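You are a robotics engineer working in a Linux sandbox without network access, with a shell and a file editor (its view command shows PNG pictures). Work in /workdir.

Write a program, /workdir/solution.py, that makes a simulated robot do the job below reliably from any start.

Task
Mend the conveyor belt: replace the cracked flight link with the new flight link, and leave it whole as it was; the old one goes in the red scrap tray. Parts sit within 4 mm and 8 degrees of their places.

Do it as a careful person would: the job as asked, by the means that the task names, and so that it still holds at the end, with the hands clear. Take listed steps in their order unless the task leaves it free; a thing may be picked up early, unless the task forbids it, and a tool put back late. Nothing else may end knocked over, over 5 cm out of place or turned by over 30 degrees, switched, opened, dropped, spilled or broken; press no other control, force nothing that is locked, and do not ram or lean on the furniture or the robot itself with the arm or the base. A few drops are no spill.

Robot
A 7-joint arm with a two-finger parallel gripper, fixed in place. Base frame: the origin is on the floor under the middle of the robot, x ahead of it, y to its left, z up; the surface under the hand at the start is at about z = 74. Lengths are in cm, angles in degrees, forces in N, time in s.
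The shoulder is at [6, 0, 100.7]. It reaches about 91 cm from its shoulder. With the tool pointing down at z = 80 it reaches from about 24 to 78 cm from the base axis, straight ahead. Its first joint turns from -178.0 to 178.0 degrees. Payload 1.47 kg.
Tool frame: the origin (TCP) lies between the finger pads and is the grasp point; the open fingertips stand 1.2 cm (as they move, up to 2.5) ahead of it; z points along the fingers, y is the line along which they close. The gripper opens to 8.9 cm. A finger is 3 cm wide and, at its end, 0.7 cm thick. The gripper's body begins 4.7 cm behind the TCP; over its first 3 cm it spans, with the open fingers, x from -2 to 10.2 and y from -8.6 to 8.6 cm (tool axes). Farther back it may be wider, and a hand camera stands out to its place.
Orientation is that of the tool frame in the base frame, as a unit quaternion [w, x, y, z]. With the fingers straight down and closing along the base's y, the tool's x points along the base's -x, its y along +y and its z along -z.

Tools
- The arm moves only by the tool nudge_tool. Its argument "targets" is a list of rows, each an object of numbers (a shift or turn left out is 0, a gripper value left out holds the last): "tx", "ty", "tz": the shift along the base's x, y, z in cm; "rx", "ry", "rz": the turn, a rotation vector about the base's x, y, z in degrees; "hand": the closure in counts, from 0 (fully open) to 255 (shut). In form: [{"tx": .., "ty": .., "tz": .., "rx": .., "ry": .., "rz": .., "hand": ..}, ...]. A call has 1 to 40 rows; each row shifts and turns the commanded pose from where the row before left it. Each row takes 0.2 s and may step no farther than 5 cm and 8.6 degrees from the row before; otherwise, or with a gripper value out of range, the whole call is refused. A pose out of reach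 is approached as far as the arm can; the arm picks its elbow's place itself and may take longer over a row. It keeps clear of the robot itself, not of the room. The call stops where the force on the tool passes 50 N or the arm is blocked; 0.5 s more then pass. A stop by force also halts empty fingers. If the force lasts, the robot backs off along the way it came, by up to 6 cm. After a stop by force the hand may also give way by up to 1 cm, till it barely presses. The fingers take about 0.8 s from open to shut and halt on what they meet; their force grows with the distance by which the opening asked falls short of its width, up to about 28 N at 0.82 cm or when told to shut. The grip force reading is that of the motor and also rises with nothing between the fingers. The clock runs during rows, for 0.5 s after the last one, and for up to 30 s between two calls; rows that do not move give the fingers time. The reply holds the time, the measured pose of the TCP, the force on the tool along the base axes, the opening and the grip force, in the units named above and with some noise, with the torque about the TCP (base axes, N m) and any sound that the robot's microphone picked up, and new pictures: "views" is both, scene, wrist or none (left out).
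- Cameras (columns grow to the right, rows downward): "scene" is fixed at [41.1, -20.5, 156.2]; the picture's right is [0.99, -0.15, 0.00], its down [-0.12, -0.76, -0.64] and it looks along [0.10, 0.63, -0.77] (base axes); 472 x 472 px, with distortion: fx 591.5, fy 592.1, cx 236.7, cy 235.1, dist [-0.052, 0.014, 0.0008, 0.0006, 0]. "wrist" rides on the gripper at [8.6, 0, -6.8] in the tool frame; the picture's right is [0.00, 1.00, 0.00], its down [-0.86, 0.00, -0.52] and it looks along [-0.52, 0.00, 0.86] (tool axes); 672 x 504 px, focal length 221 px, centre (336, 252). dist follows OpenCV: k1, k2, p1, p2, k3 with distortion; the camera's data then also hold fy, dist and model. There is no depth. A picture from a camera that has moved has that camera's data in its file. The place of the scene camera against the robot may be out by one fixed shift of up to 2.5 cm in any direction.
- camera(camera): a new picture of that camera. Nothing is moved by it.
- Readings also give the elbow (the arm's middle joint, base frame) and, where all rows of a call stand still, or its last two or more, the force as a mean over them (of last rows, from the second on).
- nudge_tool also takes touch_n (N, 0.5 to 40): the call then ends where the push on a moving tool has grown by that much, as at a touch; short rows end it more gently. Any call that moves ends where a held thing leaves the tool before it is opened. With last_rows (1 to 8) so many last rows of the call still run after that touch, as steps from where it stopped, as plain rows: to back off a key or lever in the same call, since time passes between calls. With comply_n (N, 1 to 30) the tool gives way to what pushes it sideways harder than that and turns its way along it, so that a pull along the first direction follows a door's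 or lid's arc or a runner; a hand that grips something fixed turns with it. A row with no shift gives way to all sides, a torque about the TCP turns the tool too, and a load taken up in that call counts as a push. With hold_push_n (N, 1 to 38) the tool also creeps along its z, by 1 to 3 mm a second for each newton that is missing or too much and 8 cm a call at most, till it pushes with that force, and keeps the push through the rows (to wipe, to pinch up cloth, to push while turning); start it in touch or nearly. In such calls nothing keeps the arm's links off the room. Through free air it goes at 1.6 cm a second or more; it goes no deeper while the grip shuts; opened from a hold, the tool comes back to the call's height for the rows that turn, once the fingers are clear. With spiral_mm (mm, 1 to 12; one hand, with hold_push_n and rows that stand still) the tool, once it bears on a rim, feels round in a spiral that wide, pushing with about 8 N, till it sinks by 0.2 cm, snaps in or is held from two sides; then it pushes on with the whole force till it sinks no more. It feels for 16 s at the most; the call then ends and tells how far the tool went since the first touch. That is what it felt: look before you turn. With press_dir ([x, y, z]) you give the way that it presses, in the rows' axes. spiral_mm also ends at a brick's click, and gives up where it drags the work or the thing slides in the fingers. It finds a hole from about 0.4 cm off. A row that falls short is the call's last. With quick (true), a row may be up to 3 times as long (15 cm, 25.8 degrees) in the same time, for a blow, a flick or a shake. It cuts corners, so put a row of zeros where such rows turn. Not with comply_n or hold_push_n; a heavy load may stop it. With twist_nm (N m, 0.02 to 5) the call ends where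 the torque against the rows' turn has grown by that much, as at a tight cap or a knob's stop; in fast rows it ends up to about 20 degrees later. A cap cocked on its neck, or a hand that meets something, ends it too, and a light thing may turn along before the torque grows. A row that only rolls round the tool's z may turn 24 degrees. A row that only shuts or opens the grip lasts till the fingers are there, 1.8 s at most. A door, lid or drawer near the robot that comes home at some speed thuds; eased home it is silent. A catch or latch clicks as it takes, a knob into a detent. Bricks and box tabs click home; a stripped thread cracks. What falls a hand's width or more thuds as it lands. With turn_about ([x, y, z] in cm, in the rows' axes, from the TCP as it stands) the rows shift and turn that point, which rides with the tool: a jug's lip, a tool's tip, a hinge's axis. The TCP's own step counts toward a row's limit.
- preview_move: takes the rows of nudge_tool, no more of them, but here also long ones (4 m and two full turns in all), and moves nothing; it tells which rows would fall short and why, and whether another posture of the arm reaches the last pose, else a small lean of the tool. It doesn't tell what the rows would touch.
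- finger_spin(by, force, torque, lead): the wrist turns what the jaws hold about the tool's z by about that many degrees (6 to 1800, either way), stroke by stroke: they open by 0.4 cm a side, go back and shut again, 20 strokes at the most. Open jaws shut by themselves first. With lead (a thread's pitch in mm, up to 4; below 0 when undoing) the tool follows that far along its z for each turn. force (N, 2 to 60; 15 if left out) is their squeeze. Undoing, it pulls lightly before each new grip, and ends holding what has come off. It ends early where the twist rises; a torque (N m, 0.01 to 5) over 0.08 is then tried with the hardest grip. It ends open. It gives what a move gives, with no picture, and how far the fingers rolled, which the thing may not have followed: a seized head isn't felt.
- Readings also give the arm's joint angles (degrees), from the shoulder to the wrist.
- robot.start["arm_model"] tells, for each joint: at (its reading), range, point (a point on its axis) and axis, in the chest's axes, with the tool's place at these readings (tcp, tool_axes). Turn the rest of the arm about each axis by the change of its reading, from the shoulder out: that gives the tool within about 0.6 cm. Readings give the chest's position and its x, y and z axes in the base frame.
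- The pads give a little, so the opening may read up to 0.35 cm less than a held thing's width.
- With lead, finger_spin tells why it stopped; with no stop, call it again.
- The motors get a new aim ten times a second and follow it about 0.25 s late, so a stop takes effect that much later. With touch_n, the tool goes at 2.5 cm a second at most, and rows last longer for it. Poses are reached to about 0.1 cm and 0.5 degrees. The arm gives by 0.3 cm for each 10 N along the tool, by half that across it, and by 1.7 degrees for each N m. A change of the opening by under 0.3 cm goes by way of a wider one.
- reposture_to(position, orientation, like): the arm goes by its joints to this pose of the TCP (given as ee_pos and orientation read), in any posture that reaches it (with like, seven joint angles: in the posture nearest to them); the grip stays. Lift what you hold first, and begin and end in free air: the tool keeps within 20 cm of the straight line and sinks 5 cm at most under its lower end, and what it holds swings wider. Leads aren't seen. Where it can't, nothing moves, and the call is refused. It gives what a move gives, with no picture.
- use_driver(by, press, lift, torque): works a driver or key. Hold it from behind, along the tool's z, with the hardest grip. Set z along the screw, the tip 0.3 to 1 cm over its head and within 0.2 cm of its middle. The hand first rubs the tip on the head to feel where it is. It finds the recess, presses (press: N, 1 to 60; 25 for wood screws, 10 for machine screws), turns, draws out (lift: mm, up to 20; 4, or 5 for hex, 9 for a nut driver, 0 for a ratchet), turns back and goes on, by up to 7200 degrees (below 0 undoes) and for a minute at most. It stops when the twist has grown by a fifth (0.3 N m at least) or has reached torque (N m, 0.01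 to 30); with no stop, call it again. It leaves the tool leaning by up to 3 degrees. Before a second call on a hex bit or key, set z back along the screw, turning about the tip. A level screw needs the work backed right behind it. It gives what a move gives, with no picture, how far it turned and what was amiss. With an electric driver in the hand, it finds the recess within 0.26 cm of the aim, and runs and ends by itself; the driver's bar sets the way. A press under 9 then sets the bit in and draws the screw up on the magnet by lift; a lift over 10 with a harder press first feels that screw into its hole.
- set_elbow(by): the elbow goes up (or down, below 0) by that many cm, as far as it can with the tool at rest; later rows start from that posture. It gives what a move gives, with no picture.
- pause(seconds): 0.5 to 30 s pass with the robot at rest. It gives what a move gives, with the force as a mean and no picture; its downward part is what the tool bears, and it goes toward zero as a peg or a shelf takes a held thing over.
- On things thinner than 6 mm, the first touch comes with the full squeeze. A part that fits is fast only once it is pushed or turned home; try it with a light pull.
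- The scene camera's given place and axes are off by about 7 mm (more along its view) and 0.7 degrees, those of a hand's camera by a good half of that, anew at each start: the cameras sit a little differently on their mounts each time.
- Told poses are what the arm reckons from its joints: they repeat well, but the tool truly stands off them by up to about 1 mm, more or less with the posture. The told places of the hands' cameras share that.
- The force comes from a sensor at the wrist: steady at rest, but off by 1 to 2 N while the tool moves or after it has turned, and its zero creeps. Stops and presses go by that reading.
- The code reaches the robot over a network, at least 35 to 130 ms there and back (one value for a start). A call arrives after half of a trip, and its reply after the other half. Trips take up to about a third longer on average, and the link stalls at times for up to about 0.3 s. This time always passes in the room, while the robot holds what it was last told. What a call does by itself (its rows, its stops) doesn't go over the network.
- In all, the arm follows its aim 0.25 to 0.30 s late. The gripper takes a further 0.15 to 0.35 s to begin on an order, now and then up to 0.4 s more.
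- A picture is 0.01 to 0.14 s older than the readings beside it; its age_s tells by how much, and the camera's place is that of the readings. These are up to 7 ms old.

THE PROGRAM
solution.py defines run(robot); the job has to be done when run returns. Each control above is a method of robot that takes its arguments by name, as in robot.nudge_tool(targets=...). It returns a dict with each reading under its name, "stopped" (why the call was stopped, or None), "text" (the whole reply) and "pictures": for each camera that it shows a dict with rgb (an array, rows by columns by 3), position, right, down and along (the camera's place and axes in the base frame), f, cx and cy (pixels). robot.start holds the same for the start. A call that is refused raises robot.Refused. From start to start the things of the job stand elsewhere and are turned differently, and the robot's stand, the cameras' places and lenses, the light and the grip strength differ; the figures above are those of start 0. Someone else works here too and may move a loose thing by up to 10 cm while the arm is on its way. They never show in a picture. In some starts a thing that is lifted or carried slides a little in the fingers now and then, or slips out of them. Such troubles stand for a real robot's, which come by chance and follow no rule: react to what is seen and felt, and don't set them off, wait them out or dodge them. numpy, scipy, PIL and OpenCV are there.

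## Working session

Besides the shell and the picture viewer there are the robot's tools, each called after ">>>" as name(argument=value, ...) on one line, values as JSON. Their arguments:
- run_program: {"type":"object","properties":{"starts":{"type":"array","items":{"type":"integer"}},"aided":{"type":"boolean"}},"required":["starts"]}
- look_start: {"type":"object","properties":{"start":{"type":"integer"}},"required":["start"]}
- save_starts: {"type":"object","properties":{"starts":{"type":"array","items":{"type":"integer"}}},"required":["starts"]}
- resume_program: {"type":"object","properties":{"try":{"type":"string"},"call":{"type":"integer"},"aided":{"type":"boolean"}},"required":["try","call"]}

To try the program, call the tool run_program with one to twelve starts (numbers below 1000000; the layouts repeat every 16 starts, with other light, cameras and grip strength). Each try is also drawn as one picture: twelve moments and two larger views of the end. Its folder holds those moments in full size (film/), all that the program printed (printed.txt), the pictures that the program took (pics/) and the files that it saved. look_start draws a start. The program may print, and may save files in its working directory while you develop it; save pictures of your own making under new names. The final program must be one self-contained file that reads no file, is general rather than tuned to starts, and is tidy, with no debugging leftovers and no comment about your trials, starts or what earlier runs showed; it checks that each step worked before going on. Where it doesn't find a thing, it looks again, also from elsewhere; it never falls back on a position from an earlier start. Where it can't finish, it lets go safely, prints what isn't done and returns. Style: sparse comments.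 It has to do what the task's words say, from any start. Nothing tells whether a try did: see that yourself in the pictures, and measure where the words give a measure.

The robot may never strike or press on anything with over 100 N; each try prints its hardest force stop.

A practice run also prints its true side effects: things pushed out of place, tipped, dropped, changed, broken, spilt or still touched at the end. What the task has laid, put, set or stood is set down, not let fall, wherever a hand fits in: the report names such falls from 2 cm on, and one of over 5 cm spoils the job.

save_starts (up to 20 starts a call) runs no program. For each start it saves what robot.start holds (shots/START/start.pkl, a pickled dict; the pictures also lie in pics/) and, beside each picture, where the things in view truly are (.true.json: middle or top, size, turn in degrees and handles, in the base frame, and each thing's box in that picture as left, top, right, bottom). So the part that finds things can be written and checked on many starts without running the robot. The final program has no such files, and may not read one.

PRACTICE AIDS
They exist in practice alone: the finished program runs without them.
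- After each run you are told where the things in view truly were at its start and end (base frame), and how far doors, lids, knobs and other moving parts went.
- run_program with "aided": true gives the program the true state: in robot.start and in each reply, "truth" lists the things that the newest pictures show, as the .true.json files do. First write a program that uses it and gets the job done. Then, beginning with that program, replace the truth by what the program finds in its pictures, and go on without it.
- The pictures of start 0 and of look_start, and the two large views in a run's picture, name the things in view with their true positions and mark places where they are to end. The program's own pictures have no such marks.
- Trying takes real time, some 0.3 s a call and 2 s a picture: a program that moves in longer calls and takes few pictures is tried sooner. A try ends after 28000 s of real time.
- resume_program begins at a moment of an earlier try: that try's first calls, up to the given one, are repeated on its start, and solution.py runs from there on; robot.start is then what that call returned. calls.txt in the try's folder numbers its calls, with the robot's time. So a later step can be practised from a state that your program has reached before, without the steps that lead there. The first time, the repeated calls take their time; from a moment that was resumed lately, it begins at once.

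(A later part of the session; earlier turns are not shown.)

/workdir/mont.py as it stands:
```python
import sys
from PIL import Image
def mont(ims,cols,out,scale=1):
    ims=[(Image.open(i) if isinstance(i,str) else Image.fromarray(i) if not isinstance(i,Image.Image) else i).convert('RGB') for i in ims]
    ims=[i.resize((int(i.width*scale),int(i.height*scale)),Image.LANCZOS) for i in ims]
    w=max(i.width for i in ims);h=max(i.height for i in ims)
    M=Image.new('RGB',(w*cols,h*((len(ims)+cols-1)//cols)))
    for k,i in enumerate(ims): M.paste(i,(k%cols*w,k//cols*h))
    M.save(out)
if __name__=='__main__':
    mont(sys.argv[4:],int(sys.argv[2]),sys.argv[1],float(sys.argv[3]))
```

View /workdir/pics/z.png

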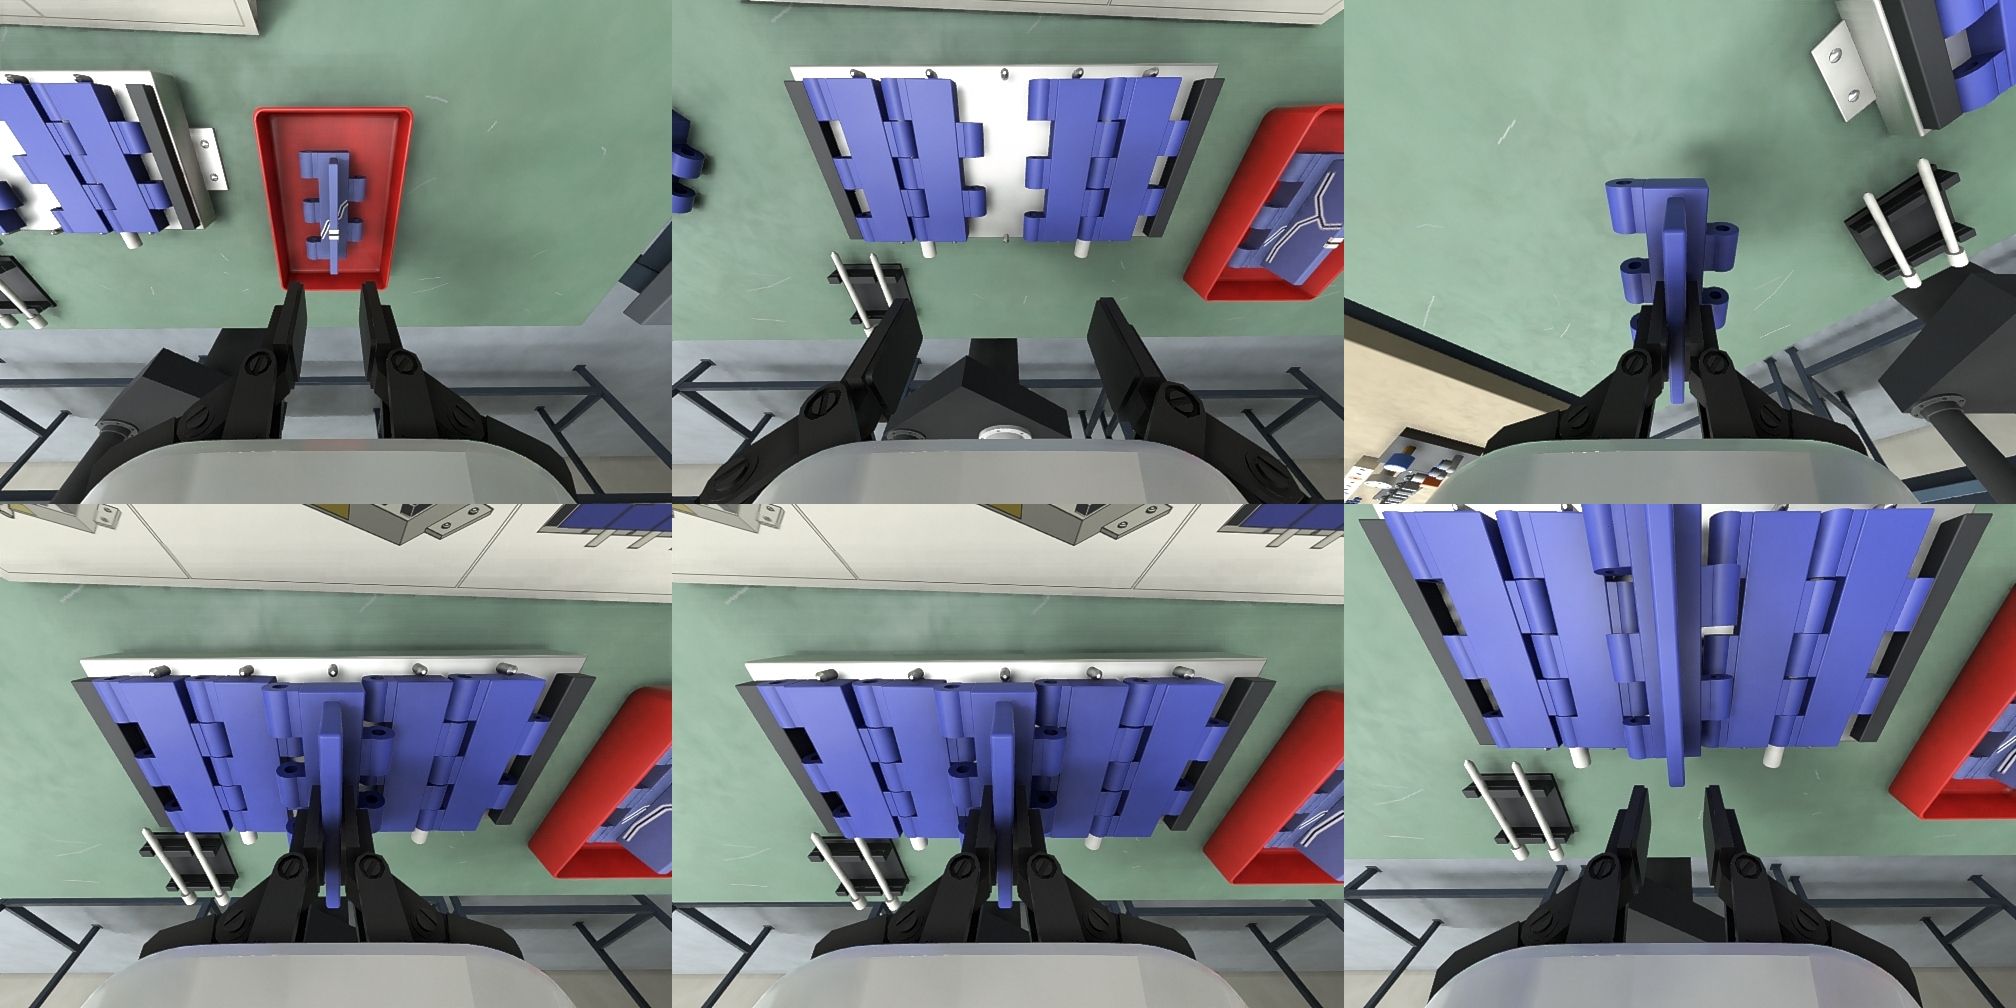

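```bash
mkdir -p /workdir/src; cd /workdir
cat > src/a_geom.py <<'E'
"""Replaces the cracked flight link of a modular conveyor belt.

Lengths are in cm and angles in degrees. In the frames of the belt and its parts,
x runs along the belt, y along the hinges (the rod heads are at -y) and z up.
"""
import cv2
import numpy as np
from scipy.spatial.transform import Rotation

X, Y, Z = np.eye(3)

TABLE_Z = 74.0
BED_HEIGHT = 3.0
PITCH = 5.0
HALF_WIDTH = 6.0
KNUCKLE = 0.9
FLIGHT_THICKNESS = 0.8
FLIGHT_TOP = 5.4
HEAD_RADIUS = 0.65
HEAD_LENGTH = 2.0
SHAFT_RADIUS = 0.32
SHAFT_LENGTH = 11.9
GROOVE_X = 2.2
GROOVE_Z = 1.6

BLUE = (85, 95, 200)
FADED = (95, 110, 185)
WHITE = (235, 235, 228)
STEEL = (200, 200, 200)
GREY = (68, 68, 70)
BLACK = (22, 22, 22)
RED = (195, 45, 42)
GREEN = (120, 155, 128)


# Geometry

def turn(axis, degrees):
    return Rotation.from_rotvec(np.multiply(axis, degrees), degrees=True).as_matrix()


def rotation_vector(rotation):
    return Rotation.from_matrix(rotation).as_rotvec(degrees=True)


def unit(vectors):
    return vectors / np.maximum(np.linalg.norm(vectors, axis=-1, keepdims=True), 1e-9)


def heading(vector):
    return float(np.degrees(np.arctan2(vector[1], vector[0])))


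def angle_between(a, b):
    return float(np.degrees(np.arccos(np.clip(unit(a) @ unit(b), -1, 1))))


def wrap(degrees):
    return (degrees + 180) % 360 - 180


class Pose:
    def __init__(self, p=(0, 0, 0), R=None):
        self.p = np.array(p, float)
        self.R = np.eye(3) if R is None else np.array(R, float)

    def __matmul__(self, other):
        if isinstance(other, Pose):
            return Pose(self @ other.p, self.R @ other.R)
        return np.asarray(other, float) @ self.R.T + self.p

    def __add__(self, shift):
        return Pose(self.p + shift, self.R)

    @property
    def inverse(self):
        return Pose(-self.p @ self.R, self.R.T)

    @property
    def yaw(self):
        return heading(self.R[:, 1]) - 90

    @property
    def tilt(self):
        return angle_between(self.R[:, 2], Z)


def flat(x, y, z, yaw=0.0):
    return Pose((x, y, z), turn(Z, yaw))


# Shapes of the parts

class Prism:
    """A convex, anticlockwise outline in x and z, drawn out along y."""

    def __init__(self, outline, y0, y1, colour, traced=True):
        outline = np.array(outline, float)
        n = len(outline)
        near, far = (np.insert(outline, 1, y, axis=1) for y in (y0, y1))
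        sides = unit(np.cross(Y, np.roll(near, -1, axis=0) - near))
        self.colour = np.array(colour, float)
        self.corners = np.vstack([near, far])
        self.normals = np.vstack([sides, -Y, Y])
        self.offsets = np.r_[(sides * near).sum(1), -y0, y1]
        self.centre = self.corners.mean(0)
        self.radius = np.linalg.norm(self.corners - self.centre, axis=1).max()
        self.edges = []
        for i in range(n if traced else 0):
            j = (i + 1) % n
            self.edges += [(near[i], far[i], sides[i - 1], sides[i]),
                           (near[i], near[j], sides[i], -Y), (far[i], far[j], sides[i], Y)]


class Shape:
    """Prisms, with points along their edges: place, direction and the two faces' normals."""

    def __init__(self, prisms, spacing=0.25):
        self.prisms = prisms
        self.corners = np.vstack([prism.corners for prism in prisms])
        rows = []
        for a, b, first, second in (edge for prism in prisms for edge in prism.edges):
            count = max(1, round(np.linalg.norm(b - a) / spacing))
            along = unit(b - a)
            rows += [(a + (b - a) * (k + 0.5) / count, along, first, second) for k in range(count)]
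        self.samples = np.array(rows).reshape(-1, 4, 3)


def box(x0, x1, y0, y1, z0, z1, colour, traced=True):
    (x0, x1), (y0, y1) = sorted((x0, x1)), sorted((y0, y1))
    return Prism([(x0, z0), (x1, z0), (x1, z1), (x0, z1)], y0, y1, colour, traced)


def arc(x, z, radius, first, last, count):
    angles = np.radians(np.linspace(first, last, count))
    return list(zip(x + radius * np.cos(angles), z + radius * np.sin(angles)))


def link_prisms(colour, flight, x=0.0):
    top, hinge, plate = 2 * KNUCKLE, PITCH / 2, 1.45
    left = arc(x - hinge, KNUCKLE, KNUCKLE, 90, 270, 9) + [(x - plate, 0), (x - plate, top)]
    right = arc(x + hinge, KNUCKLE, KNUCKLE, -90, 90, 9) + [(x + plate, top), (x + plate, 0)]
    prisms = [box(x - plate, x + plate, -HALF_WIDTH, HALF_WIDTH, 0, top, colour)]
    prisms += [Prism(left, *span, colour) for span in ((-6, -3.65), (-1.15, 1.15), (3.65, 6))]
    prisms += [Prism(right, *span, colour) for span in ((-3.55, -1.25), (1.25, 3.55))]
    if flight:
        half = FLIGHT_THICKNESS / 2
        prisms.append(box(x - half, x + half, -5.5, 5.5, top, FLIGHT_TOP, colour))
    return prisms


def rod_prisms(x=0.0, y=0.0, z=0.0):
    """The origin of a rod lies where the head meets the shaft."""
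    steps = ((HEAD_RADIUS, -HEAD_LENGTH, 0, True), (SHAFT_RADIUS, 0, SHAFT_LENGTH - 0.6, True),
             (0.22, SHAFT_LENGTH - 0.6, SHAFT_LENGTH, False))
    return [Prism(arc(x, z, radius, 0, 345, 24), y + y0, y + y1, WHITE, traced)
            for radius, y0, y1, traced in steps]


def bed_prisms():
    return [box(-14.8, 14.8, -6.9, 6.9, -BED_HEIGHT, 0, STEEL, traced=False)] + [
        box(side * 13.5, side * 14.7, -5.9, 5.9, 0, 1.4, GREY) for side in (-1, 1)]


def belt_prisms():
    prisms = bed_prisms()
    for k in range(-2, 3):
        prisms += link_prisms(BLUE if k else FADED, k == 0, k * PITCH)
    for k in (-1.5, -0.5, 0.5, 1.5):
        prisms += rod_prisms(k * PITCH, -HALF_WIDTH, KNUCKLE - 0.06)[:1]
    return prisms


def rest_prisms():
    prisms = [box(-4, 4, -4.5, 4.5, 0, 0.4, GREY)]
    for y in (-3.9, 3.9):
        prisms.append(box(-4, 4, y - 0.5, y + 0.5, 0.4, GROOVE_Z, GREY))
        prisms += [box(*span, y - 0.5, y + 0.5, GROOVE_Z, 2.2, GREY)
                   for span in ((-4, -2.85), (-1.5, 1.5), (2.85, 4))]
    return prisms


def tray_prisms():
    prisms = [box(-6.5, 6.5, -9.5, 9.5, 0, 0.4, RED)]
    for side in (-1, 1):
        prisms += [box(side * 6.2, side * 6.5, -9.5, 9.5, 0.4, 4, RED),
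                   box(-6.5, 6.5, side * 9.2, side * 9.5, 0.4, 4, RED)]
    return prisms


BELT = Shape(belt_prisms(), 0.4)
BED = Shape(bed_prisms())
FLAT_LINK = Shape(link_prisms(BLUE, False))
NEW_LINK = Shape(link_prisms(BLUE, True))
OLD_LINK = Shape(link_prisms(FADED, True))
ROD = Shape(rod_prisms(), 0.15)
REST = Shape(rest_prisms())
TRAY = Shape(tray_prisms(), 0.5)


class Body:
    def __init__(self, shape, pose):
        self.shape = shape
        self.pose = pose


E
cat > src/b_vision.py <<'E'
# Pictures

class Mount:
    """How a camera truly sits against its told place."""

    def __init__(self):
        self.pose = Pose()


class View:
    def __init__(self, picture, mount, blinds=()):
        self.rgb = np.asarray(picture["rgb"], np.float32)
        self.height, self.width = self.rgb.shape[:2]
        axes = np.column_stack([picture[key] for key in ("right", "down", "along")])
        self.told = Pose(picture["position"], Rotation.from_matrix(axes).as_matrix())
        self.focal = np.array([picture["f"], picture.get("fy", picture["f"])])
        self.centre = np.array([picture["cx"], picture["cy"]])
        self.radial = np.array(picture.get("dist", (0, 0)))[:2]
        self.mount = mount
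        self.blinds = list(blinds)

    @property
    def pose(self):
        return self.told @ self.mount.pose

    def _stretch(self, xy):
        r2 = np.minimum((xy ** 2).sum(-1, keepdims=True), 2)
        return 1 + self.radial[0] * r2 + self.radial[1] * r2 ** 2

    def project(self, points):
        local = self.pose.inverse @ points
        xy = local[..., :2] / np.maximum(local[..., 2:], 0.5)
        return xy * self._stretch(xy) * self.focal + self.centre

    def rays(self, pixels):
        seen = xy = (np.asarray(pixels, float) - self.centre) / self.focal
        for _ in range(3):
            xy = seen / self._stretch(xy)
        return unit(np.insert(xy, 2, 1, axis=-1)) @ self.pose.R.T

    def on_level(self, pixels, z):
        rays, eye = self.rays(pixels), self.pose.p
        return eye + rays * (z - eye[2]) / np.minimum(rays[..., 2:], -0.02)

    def frames(self, pixels, margin=2):
        limit = np.array([self.width, self.height]) - 1 - margin
        return ((pixels >= margin) & (pixels <= limit)).all(-1)

    def sample(self, pixels):
        grid = pixels.astype(np.float32)
        return cv2.remap(self.rgb, grid[..., 0], grid[..., 1], cv2.INTER_CUBIC,
                         borderMode=cv2.BORDER_REPLICATE)


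def cast(eye, rays, bodies):
    """Distance to what each ray meets first, and its expected colour."""
    depth = np.full(len(rays), np.inf)
    colour = np.tile(np.array(GREEN, float), (len(rays), 1))
    for body in bodies:
        origin, local = body.pose.inverse @ eye, rays @ body.pose.R
        for prism in body.shape.prisms:
            offset = prism.centre - origin
            near = np.flatnonzero((local @ offset) ** 2 >= offset @ offset - prism.radius ** 2)
            if not len(near):
                continue
            slope = local[near] @ prism.normals.T + 1e-12
            reach = (prism.offsets - prism.normals @ origin) / slope
            entries = np.where(slope < 0, reach, -np.inf)
            enter, leave = entries.max(1), np.where(slope > 0, reach, np.inf).min(1)
            hit = (enter > 0) & (enter < leave) & (enter < depth[near])
            upward = (prism.normals @ body.pose.R[2])[entries[hit].argmax(1)]
            shade = 0.15 if prism.colour.min() > 150 else 0.5
            depth[near[hit]] = enter[hit]
            colour[near[hit]] = np.outer(1 - shade * (1 - upward.clip(0)), prism.colour)
    return depth, colour


class Edges:
    """The edges of a body that a view should show, and where the picture has them."""

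    def __init__(self, view, body, others, search):
        self.view, self.body = view, body
        eye = view.pose.p
        local, along, first, second = body.shape.samples.transpose(1, 0, 2)
        sight = unit(body.pose.inverse @ eye - local)
        facing = np.array([(sight * first).sum(1), (sight * second).sum(1)])
        crease = ((first * second).sum(1) < 0.5) & (facing.min(0) > 0.15)
        keep = ((facing.max(0) > 0) & (facing.min(0) <= 0)) | crease
        keep &= view.frames(view.project(body.pose @ local), 3)
        local, along = local[keep], along[keep]

        points = body.pose @ local
        rays, distance = unit(points - eye), np.linalg.norm(points - eye, axis=1)
        bodies = [body] + [other for other in others if other is not body]
        keep = cast(eye, rays, bodies + view.blinds)[0] > distance - 0.08
        local, along = local[keep], along[keep]

        pixels = view.project(body.pose @ local)
        normal = unit(view.project(body.pose @ (local + 0.05 * along)) - pixels) @ [[0, 1], [-1, 0]]
        sides = view.rays(np.vstack([pixels + 1.2 * normal, pixels - 1.2 * normal]))
        ahead, behind = np.split(cast(eye, sides, bodies)[1], 2)
        contrast = ahead - behind
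        contrast -= 0.6 * contrast.mean(1, keepdims=True)
        keep = np.linalg.norm(contrast, axis=1) > 18
        self.local, self.normal, self.seen = local[keep], normal[keep], pixels[keep]
        self.weight = np.zeros(len(self.local))
        if len(self.local):
            self._match(contrast[keep], search)

    def _match(self, contrast, search):
        steps = np.arange(-search - 1.5, search + 1.6, 0.5)
        strip = self.view.sample(self.seen[:, None] + steps[:, None] * self.normal[:, None])
        profile = np.einsum("nsc,nc->ns", strip, unit(contrast))
        slope = (profile[:, 4:] + profile[:, 3:-1] - profile[:, 1:-3] - profile[:, :-4]) / 2
        before, here, after, steps = slope[:, :-2], slope[:, 1:-1], slope[:, 2:], steps[3:-3]
        merit = here * ((here >= before) & (here > after)) / (1 + (steps / search) ** 2)
        pick = np.arange(len(here)), merit.argmax(1)
        bend = np.maximum(2 * here[pick] - before[pick] - after[pick], 1e-6)
        shift = steps[pick[1]] + (0.25 * (after[pick] - before[pick]) / bend).clip(-0.5, 0.5)
        self.seen = self.seen + shift[:, None] * self.normal
        self.weight = ((merit[pick] - 5) / 25).clip(0, 1)

    def errors(self):
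        return ((self.view.project(self.body.pose @ self.local) - self.seen) * self.normal).sum(1)

    def jacobian(self, item):
        """Change of the errors with a shift and a turn of a body or mount, in its own axes."""
        if item is not self.body and item is not self.view.mount:
            return np.zeros((len(self.local), 6))
        points = self.body.pose @ self.local
        moved = self.view.project(points + 1e-3 * np.eye(3)[:, None]) - self.view.project(points)
        gradient = 1e3 * (moved * self.normal).sum(2).T
        frame, sign = (item.pose, 1) if item is self.body else (self.view.pose, -1)
        moment = np.radians(np.cross(points - frame.p, gradient))
        return sign * np.hstack([gradient @ frame.R, moment @ frame.R])


def fit(sightings, freedom, others=(), searches=(6, 3, 2)):
    """Moves bodies and mounts till their edges lie on those in the pictures.

    sightings: pairs of a view and a body. freedom: for each thing that may move, how far
    it may be off in its six axes. Returns the share of the expected edges that were found.
    """
    items = list(freedom)
    stiffness = 1 / np.maximum(np.concatenate([freedom[item] for item in items]), 1e-4) ** 2
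    travelled = np.zeros(len(stiffness))
    for search in searches:
        groups = [Edges(view, body, others, search) for view, body in sightings]
        groups = [edges for edges in groups if len(edges.local)]
        if sum(len(edges.local) for edges in groups) < 12:
            return 0.0
        trust = np.concatenate([edges.weight for edges in groups])
        jacobian = np.block([[edges.jacobian(item) for item in items] for edges in groups])
        for scale in search * np.array([1, 0.6, 0.4, 0.3, 0.3]):
            errors = np.concatenate([edges.errors() for edges in groups])
            weighted = jacobian.T * (trust / (1 + (errors / scale) ** 2) ** 1.5)
            step = -np.linalg.solve(weighted @ jacobian + np.diag(stiffness),
                                    weighted @ errors + stiffness * travelled)
            travelled += step
            for item, part in zip(items, step.reshape(-1, 6)):
                item.pose = item.pose @ Pose(part[:3], turn(part[3:], 1))
    errors = np.concatenate([edges.errors() for edges in groups])
    return float(np.mean((abs(errors) < 1) & (trust > 0.1)))


E
cat > dev.py <<'E'
import glob,pickle,json,time
exec(''.join(open(f).read() for f in sorted(glob.glob('/workdir/src/[a-y]_*.py'))))
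from mont import mont
np.set_printoptions(suppress=True,precision=3,linewidth=200)
def toolpose(o):
    q=o['orientation']; return Pose(o['ee_pos'],Rotation.from_quat(q[1:]+q[:1]).as_matrix())
def ps(p): return f"{p.p.round(3)} {rotation_vector(p.R).round(2)}"
def overlay(view,bodies,others=(),k=3,crop=True,search=2,gamma=1):
    im=cv2.resize((255*(view.rgb/255)**gamma).astype(np.uint8),None,fx=k,fy=k,interpolation=cv2.INTER_CUBIC); P=[]
    for b in bodies:
        e=Edges(view,b,list(others)+list(bodies),search)
        if not len(e.local): continue
        px=view.project(b.pose@e.local); P.append(px)
        for p,er,w in zip(px,e.errors(),e.weight):
            c=(255,255,0) if abs(er)<.4 and w>.1 else (255,0,0) if w>.1 else (255,0,255)
            cv2.circle(im,tuple(np.round(((p+.5)*k-.5)*16).astype(int)),16,c,-1,cv2.LINE_AA,4)
    if crop and P:
        P=np.vstack(P); a=np.maximum((P.min(0)-10)*k,0).astype(int); b=((P.max(0)+10)*k).astype(int)
        im=im[a[1]:b[1],a[0]:b[0]]
    return im
E
cat > cal0.py <<'E'
from dev import *
L=pickle.load(open('runs/002_start0/log.pkl','rb'))
m=Mount()
blind=Shape([box(-2,2,-9,9,-8,-3.8,BLACK,False)]+[box(-1.7,1.7,s*1.5,s*7,-5,2.6,BLACK,False) for s in(-1,1)])
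V=[View(o['pictures']['wrist'],m,[Body(blind,toolpose(o))]) for o in L[:14]]
B=flat(0,0,0,-45)
belt=Body(BELT,B@flat(5,66,77)); rest=Body(REST,B@flat(-12,50,74)); tray=Body(TRAY,B@flat(34,61,74)); new=Body(NEW_LINK,flat(27.2,66.7,74,-89))
bodies=[belt,rest,tray,new]
if __name__=='__main__':
  for o,v in zip(L[:6],V): print(ps(toolpose(o).inverse@v.told))
  fr={m:[.5]*3+[1]*3}; fr.update({b:[.3,.3,.1,.1,.1,1] for b in bodies})
  t=time.time()
  print(fit([(v,b) for v in V for b in bodies],fr,bodies,(10,6,3,2,2)),time.time()-t)
  print(ps(m.pose))
  for b in bodies: print(ps(B.inverse@b.pose))
  pickle.dump([(x.pose.p,x.pose.R) for x in [m]+bodies],open('cal0.pkl','wb'))
  mont([overlay(V[3],[belt],k=2.4),overlay(V[1],[belt],k=1.9),overlay(V[5],[rest],k=3,gamma=.6),overlay(V[7],[new],k=2.6)],2,'pics/z.png')
else:
  for x,(p,R) in zip([m]+bodies,pickle.load(open('cal0.pkl','rb'))): x.pose=Pose(p,R)
E
python3 cal0.py
```

```text
[ 8.655  0.033 -6.77 ] [-24.44 -24.42  87.51]
[ 8.669  0.02  -6.77 ] [-24.5  -24.49  87.55]
[ 8.68   0.004 -6.748] [-24.59 -24.46  87.54]
[ 8.646  0.061 -6.73 ] [-24.45 -24.52  87.53]
[ 8.654  0.033 -6.749] [-24.51 -24.51  87.47]
[ 8.686  0.035 -6.752] [-24.46 -24.45  87.46]
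0.699430823117338 1.870957851409912
[ 0.191 -0.097 -0.159] [-0.06  0.06  0.24]
[ 5.046 66.003 76.947] [-0.13 -0.06 -0.01]
[-11.947  50.019  74.074] [0.11 0.01 0.26]
[34.454 61.048 73.905] [-0.12  0.04 -0.07]
[-27.863  66.455  73.96 ] [  0.05   0.1  -44.36]
```

View /workdir/pics/z.png

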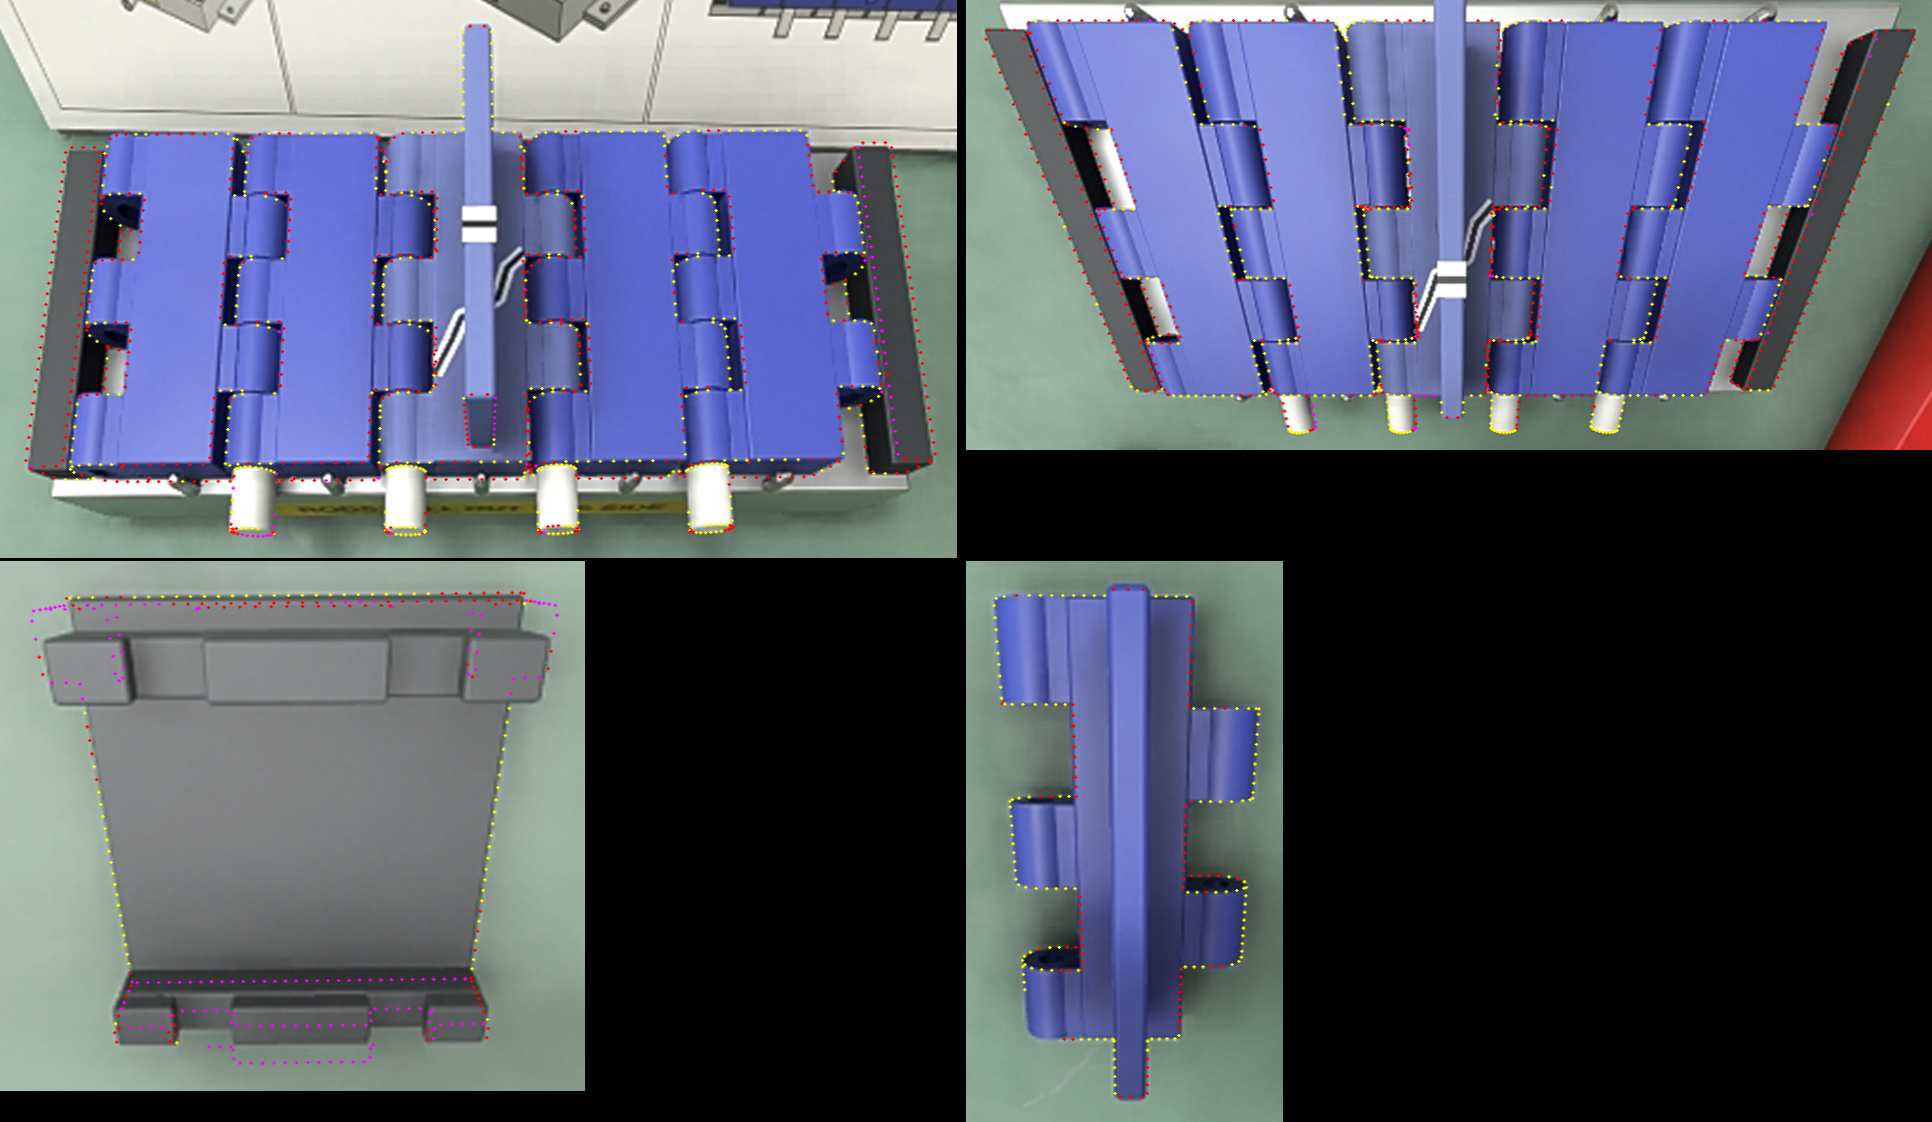

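```bash
cd /workdir; cat > dims.py <<'E'
from cal0 import *
from scipy.spatial import cKDTree
P=dict(plate=1.41,k1=1.15,k2=1.25,k3=3.55,k4=3.65,hw=6.001,fl=5.5,ft=.4,ftop=5.4,s0=13.5,s1=14.5,sy=5.9,sh=1.41,hy=-6.0,hl=2.0,hr=.65,hz=.84,
 rb=.4,r0=2.9,r1=3.9,gz=1.6,g0=1.5,g1=2.85,rx=4.,ry=4.5,rt=2.2,tx=6.5,ty=9.5,th=4.)
def lp(P,colour,flight,x=0.):
    top,hinge,plate=1.8,2.5,P['plate']; hw=P['hw']
    left = arc(x - hinge, KNUCKLE, KNUCKLE, 90, 270, 9) + [(x - plate, 0), (x - plate, top)]
    right = arc(x + hinge, KNUCKLE, KNUCKLE, -90, 90, 9) + [(x + plate, top), (x + plate, 0)]
    pr=[box(x-plate,x+plate,-hw,hw,0,top,colour)]
    pr+=[Prism(left,*s,colour) for s in ((-hw,-P['k4']),(-P['k1'],P['k1']),(P['k4'],hw))]
    pr+=[Prism(right,*s,colour) for s in ((-P['k3'],-P['k2']),(P['k2'],P['k3']))]
    if flight: pr.append(box(x-P['ft'],x+P['ft'],-P['fl'],P['fl'],top,P['ftop'],colour))
    return pr
def shapes(P):
    pr=[box(-14.6,14.6,-6.9,6.9,-3,0,STEEL,False)]+[box(s*P['s0'],s*P['s1'],-P['sy'],P['sy'],0,P['sh'],GREY) for s in(-1,1)]
    for k in range(-2,3): pr+=lp(P,BLUE if k else FADED,k==0,k*5)
    for k in(-1.5,-.5,.5,1.5): pr.append(Prism(arc(k*5,P['hz'],P['hr'],0,345,24),P['hy']-P['hl'],P['hy'],WHITE))
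    r=[box(-P['rx'],P['rx'],-P['ry'],P['ry'],0,P['rb'],GREY)]
    for s in(-1,1):
        r.append(box(-P['rx'],P['rx'],s*P['r0'],s*P['r1'],P['rb'],P['gz'],GREY))
        r+=[box(*sp,s*P['r0'],s*P['r1'],P['gz'],P['rt'],GREY) for sp in((-P['rx'],-P['g1']),(-P['g0'],P['g0']),(P['g1'],P['rx']))]
    return [Shape(pr,.4137),Shape(r,.1537),Shape(lp(P,BLUE,True),.1537)]
def dimfit(P,shapes,bodies,sight,fr,searches,others=(),sig=.3):
  keys=list(P)
  for search in searches:
    S=shapes(P)
    for b,s in zip(bodies,S): b.shape=s
    D=[[ (s2.samples[:,0]-s.samples[:,0])/1e-5 for s,s2 in zip(S,shapes({**P,k:P[k]+1e-5}))] for k in keys]
    Js=[];E=[];W=[]
    for v,b in sight:
        e=Edges(v,b,list(bodies)+list(others),search)
        if not len(e.local): continue
        if b in bodies:
          bi=bodies.index(b); idx=cKDTree(b.shape.samples[:,0]).query(e.local)[1]
          g=e.jacobian(b)[:,:3]; Jp=np.stack([(g*d[bi][idx]).sum(1) for d in D],1)
        else: Jp=np.zeros((len(e.local),len(keys)))
        Js.append(np.hstack([Jp]+[e.jacobian(i) for i in fr])); E.append(e.errors()); W.append(e.weight)
    J=np.vstack(Js);E=np.concatenate(E);W=np.concatenate(W); st=1/np.r_[[sig]*len(keys),np.concatenate(list(fr.values()))]**2
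    x=np.zeros(J.shape[1])
    for sc in search*np.array([1,.6,.4,.3,.3,.3]):
        w=W/(1+((E+J@x)/sc)**2)**1.5; H=(J.T*w)@J+np.diag(st); x=-np.linalg.solve(H,(J.T*w)@E)
    for k,d in zip(keys,x): P[k]+=d
    for i,part in zip(fr,x[len(keys):].reshape(-1,6)): i.pose=i.pose@Pose(part[:3],turn(part[3:],1))
  print(np.median(abs(E[W>.1])),{k:round(float(v),3) for k,v in P.items()})
if __name__=='__main__':
  bodies=[belt,rest,new]
  fr={m:[.5]*3+[1]*3}; fr.update({b:[.3,.3,.1,.01,.01,1] for b in bodies})
  for b in bodies: b.pose=flat(*b.pose.p,b.pose.yaw)
  dimfit(P,shapes,bodies,[(v,b) for v in V for b in bodies],fr,(8,6,4,3,2,2,2),[tray])
  print(ps(m.pose))
  for b in bodies: print(ps(B.inverse@b.pose))
  pickle.dump([(x.pose.p,x.pose.R) for x in [m,belt,rest,tray,new]],open('cal0.pkl','wb'))
  g=lambda v,a:(255*(v.rgb[a]/255)**.5).astype(np.uint8)
  mont([overlay(V[5],[rest],k=3,gamma=.6),overlay(V[3],[tray],k=2),cv2.resize(g(V[9],np.s_[285:504,0:340]),None,fx=3,fy=3,interpolation=cv2.INTER_CUBIC),cv2.resize(g(V[9],np.s_[285:504,332:]),None,fx=3,fy=3,interpolation=cv2.INTER_CUBIC)],2,'pics/z.png')
E
python3 dims.py
```

```text
0.24493483235168328 {'plate': 1.502, 'k1': 1.148, 'k2': 1.252, 'k3': 3.552, 'k4': 3.639, 'hw': 5.974, 'fl': 5.553, 'ft': 0.369, 'ftop': 5.351, 's0': 13.458, 's1': 14.767, 'sy': 5.959, 'sh': 1.187, 'hy': -6.014, 'hl': 1.993, 'hr': 0.636, 'hz': 0.867, 'rb': 0.412, 'r0': 3.023, 'r1': 3.975, 'gz': 1.489, 'g0': 1.449, 'g1': 2.74, 'rx': 3.97, 'ry': 4.496, 'rt': 2.063, 'tx': 6.5, 'ty': 9.5, 'th': 4.0}
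[ 0.2   -0.105 -0.145] [-0.04  0.05  0.2 ]
[ 5.042 66.015 76.967] [-0.   -0.01  0.01]
[-11.949  50.019  74.099] [-0.01 -0.03  0.04]
[-27.858  66.466  73.99 ] [ -0.01   0.01 -44.36]
```

View /workdir/pics/z.png

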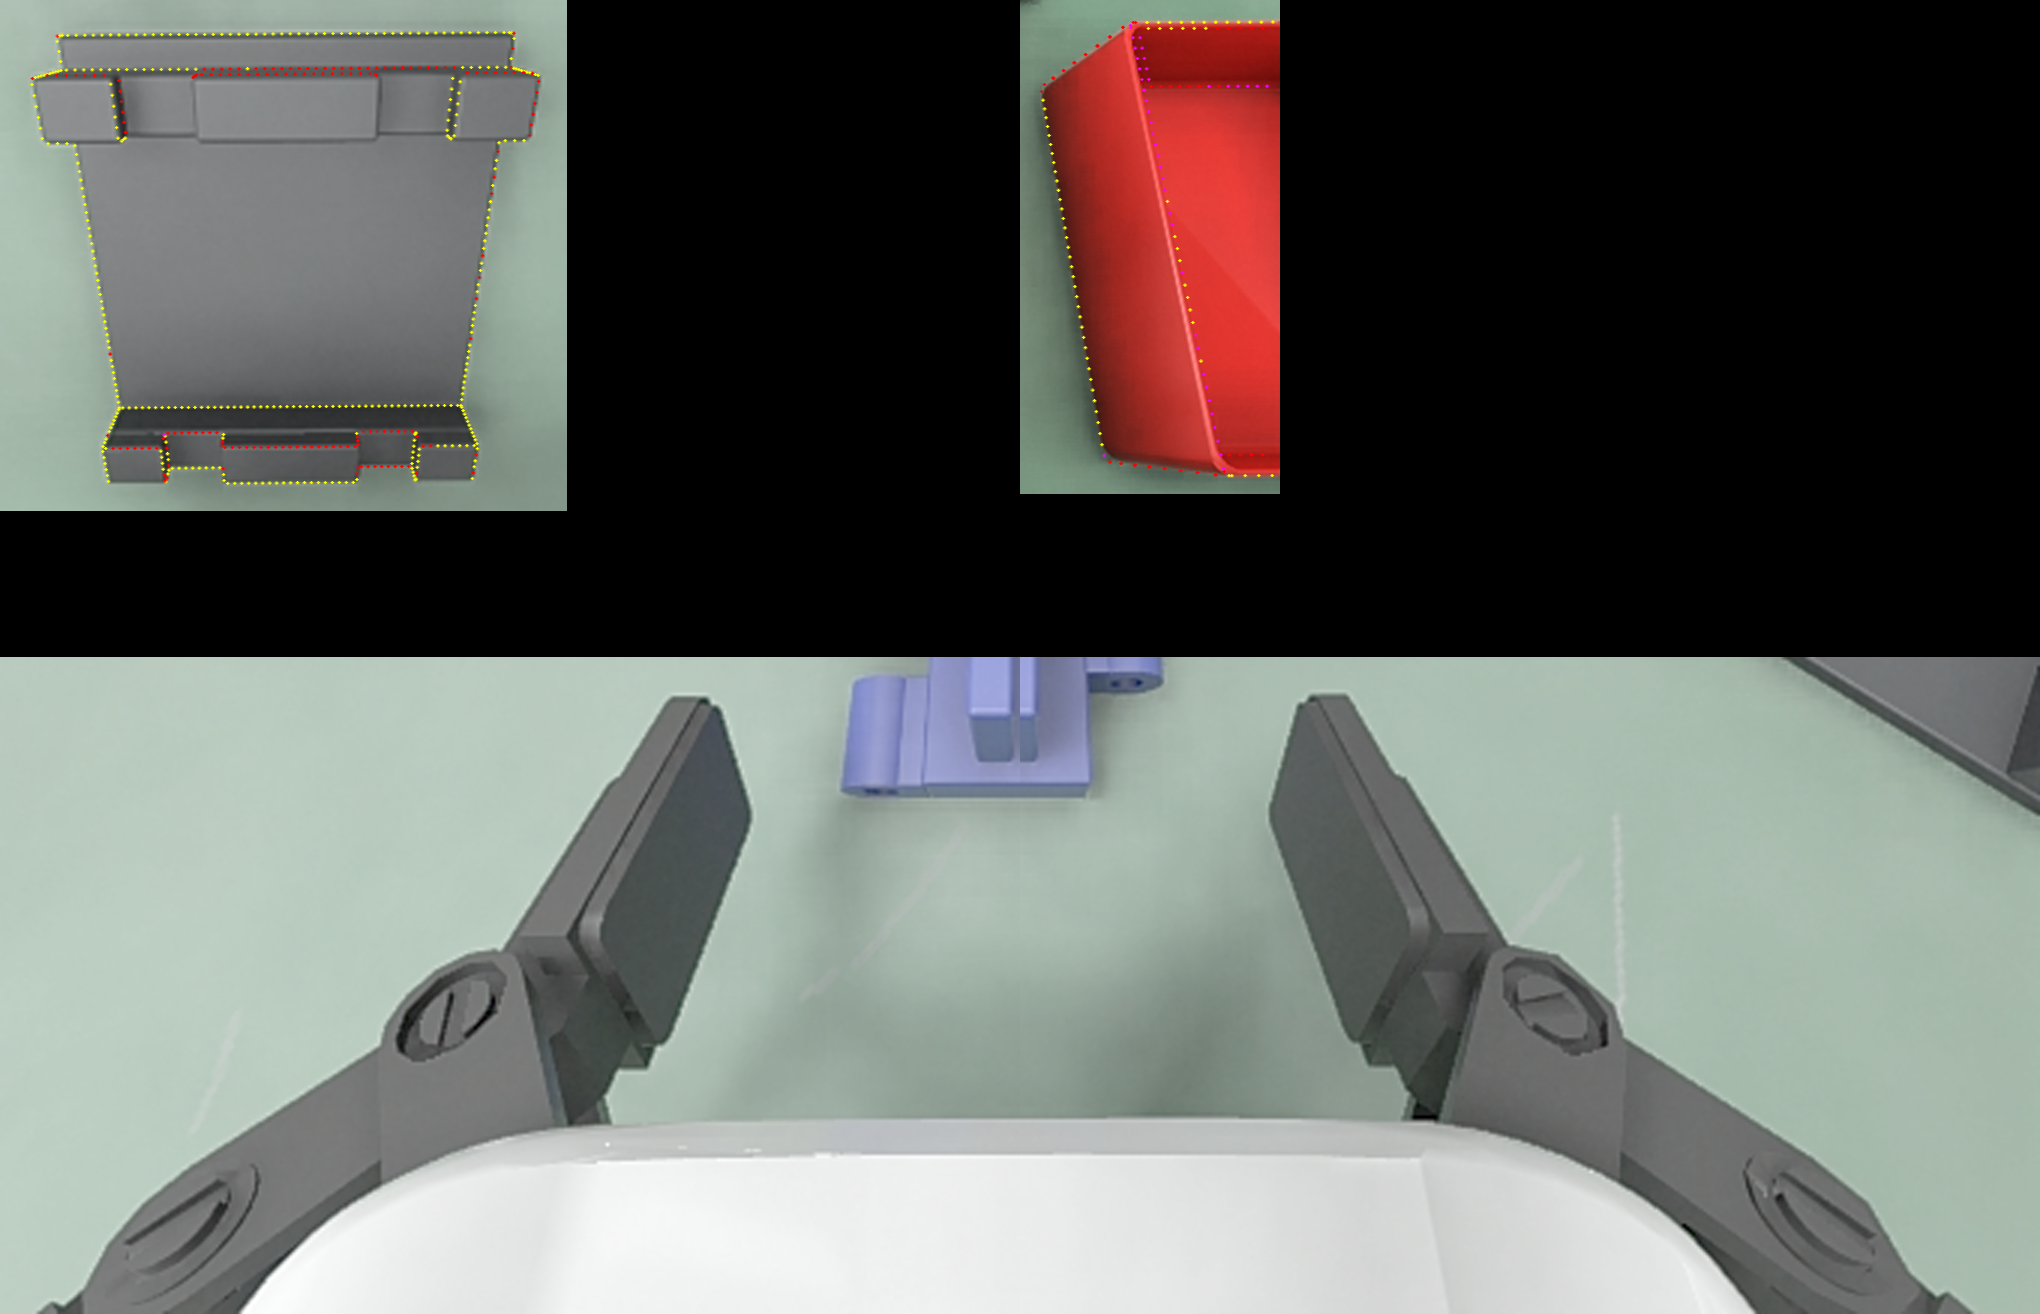

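```bash
cd /workdir; python3 - <<'E'
import re
s=open('src/a_geom.py').read()
s=s.replace("PITCH / 2, 1.45","PITCH / 2, 1.5").replace("-5.5, 5.5, top","-5.58, 5.58, top").replace("GROOVE_X = 2.2","GROOVE_X = 2.1")
s=s.replace("box(side * 13.5, side * 14.7, -5.9, 5.9, 0, 1.4, GREY)","box(side * 13.46, side * 14.77, -6, 6, 0, 1.18, GREY)")
s=s.replace("4.5, 0, 0.4, GREY","4.5, 0, 0.5, GREY").replace("(-3.9, 3.9)","(-3.5, 3.5)").replace("0.5, 0.4, GROOVE_Z","0.5, 0.5, GROOVE_Z").replace("((-4, -2.85), (-1.5, 1.5), (2.85, 4))","((-4, -2.73), (-1.47, 1.47), (2.73, 4))")
a=s.index("def tray_prisms"); b=s.index("BELT = Shape")
s=s[:a]+s[b:]
s=s.replace("TRAY = Shape(tray_prisms(), 0.5)","TRAY = Shape([Prism([(-6, 0), (6, 0), (6.5, 4), (-6.5, 4)], -9.35, 9.35, RED)], 0.5)")
open('src/a_geom.py','w').write(s)
E
cat > fing.py <<'E'
from dims import *
for o in L[-7:]+[L[9],L[4]]:
    g=o['finger_gap']/2
    if g<.3: continue
    v=View(o['pictures']['wrist'],m); 
    F=dict(tip=float(np.interp(g,[0,.6,2.3,3.4,4.44],[2.5,2.5,2.2,1.8,1.2])),yi=g,yo=g+.7,yo2=g+.9,xf=1.5,xb=1.5)
    sh=lambda P:[Shape([p for s in(-1,1) for p in (box(-P['xb'],P['xf'],s*P['yi'],s*P['yo'],P['tip']-1.7,P['tip'],BLACK),box(-P['xb'],P['xf'],s*P['yi'],s*P['yo2'],P['tip']-4,P['tip']-1.7,BLACK))],.0713)]
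    b=Body(None,toolpose(o)); print(g,end=' ')
    dimfit(F,sh,[b],[(v,b)],{b:np.array([1e-4]*6)},(6,4,3,2,2))
L3=pickle.load(open('runs/003_start0/log.pkl','rb'))
V3=[View(o['pictures']['wrist'],m,[Body(blind,toolpose(o))]) for o in L3]
rods=[Body(None,B@flat(5+x,66+y-4.95,75.9)) for x,y in((-19,-15.7),(-14.8,-15.9))]
def sh(P):
    s=Shape([Prism(arc(0,0,P['hr'],0,345,24),-P['hl'],0,WHITE),Prism(arc(0,0,P['sr'],0,345,24),0,11.,WHITE),Prism(arc(0,0,.12,0,345,24),11,P['L'],WHITE)],.1513); return [s,s]
dimfit(dict(hr=.65,hl=2.,sr=.32,L=11.9),sh,rods,[(V3[i],r) for i in (16,17,18) for r in rods],{r:np.array([.3,.3,.3,2,.01,2]) for r in rods},(6,4,3,2,2),[rest])
for r in rods: print(ps(B.inverse@r.pose))
c=lambda v,a,k:cv2.resize(v.rgb[a].astype(np.uint8),None,fx=k,fy=k,interpolation=cv2.INTER_CUBIC)
mont([overlay(V3[16],rods,[rest],k=3),c(V3[17],np.s_[125:175,290:380],8)],2,'pics/z.png')
for i in range(16):
    for f in ('scene','wrist'):
        T=json.load(open(f'shots/{i}/pics/000_{f}.true.json'))['things']
        for t in T:
            if 'leaf' in t['name']: print(i,t)
print([t for o in L+L3 for t in o['truth'] if 'leaf' in t['name']][:1])
E
python3 fing.py
```

```text
4.44 0.1417623000206837 {'tip': 1.273, 'yi': 4.564, 'yo': 5.34, 'yo2': 5.458, 'xf': 1.327, 'xb': 1.701}
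3.4 0.33980849912466393 {'tip': 2.775, 'yi': 3.802, 'yo': 4.728, 'yo2': 5.002, 'xf': 0.455, 'xb': 2.704}
2.335 0.39176816513899526 {'tip': 3.335, 'yi': 2.66, 'yo': 3.576, 'yo2': 3.979, 'xf': 0.307, 'xb': 2.883}
1.64 0.3063056276917721 {'tip': 2.938, 'yi': 1.779, 'yo': 2.533, 'yo2': 2.99, 'xf': 0.987, 'xb': 2.321}
1.135 0.42152597235659023 {'tip': 3.815, 'yi': 1.495, 'yo': 2.155, 'yo2': 2.72, 'xf': 0.359, 'xb': 4.489}
0.6 0.4640929656163282 {'tip': 4.477, 'yi': 0.838, 'yo': 1.626, 'yo2': 2.219, 'xf': -0.186, 'xb': 5.308}
4.44 0.30207192489484413 {'tip': 1.465, 'yi': 4.706, 'yo': 5.514, 'yo2': 5.664, 'xf': 1.146, 'xb': 2.171}
4.44 0.3774771175457211 {'tip': 1.391, 'yi': 4.653, 'yo': 5.448, 'yo2': 5.598, 'xf': 1.193, 'xb': 2.023}
0.14648603712230823 {'hr': 0.636, 'hl': 1.956, 'sr': 0.32, 'L': 11.843}
[-14.006  45.469  75.959] [-0.08  0.   -0.3 ]
[-9.771 45.248 75.953] [ 0.07  0.   -0.1 ]
[{'name': 'belt leaflet', 'centre': [65.9, 55.5, 87.3], 'size': [42.0, 19.3, 26.5], 'yaw': -47.0, 'tilt': 0, 'foot_top_z': [74.0, 100.5]}]
```

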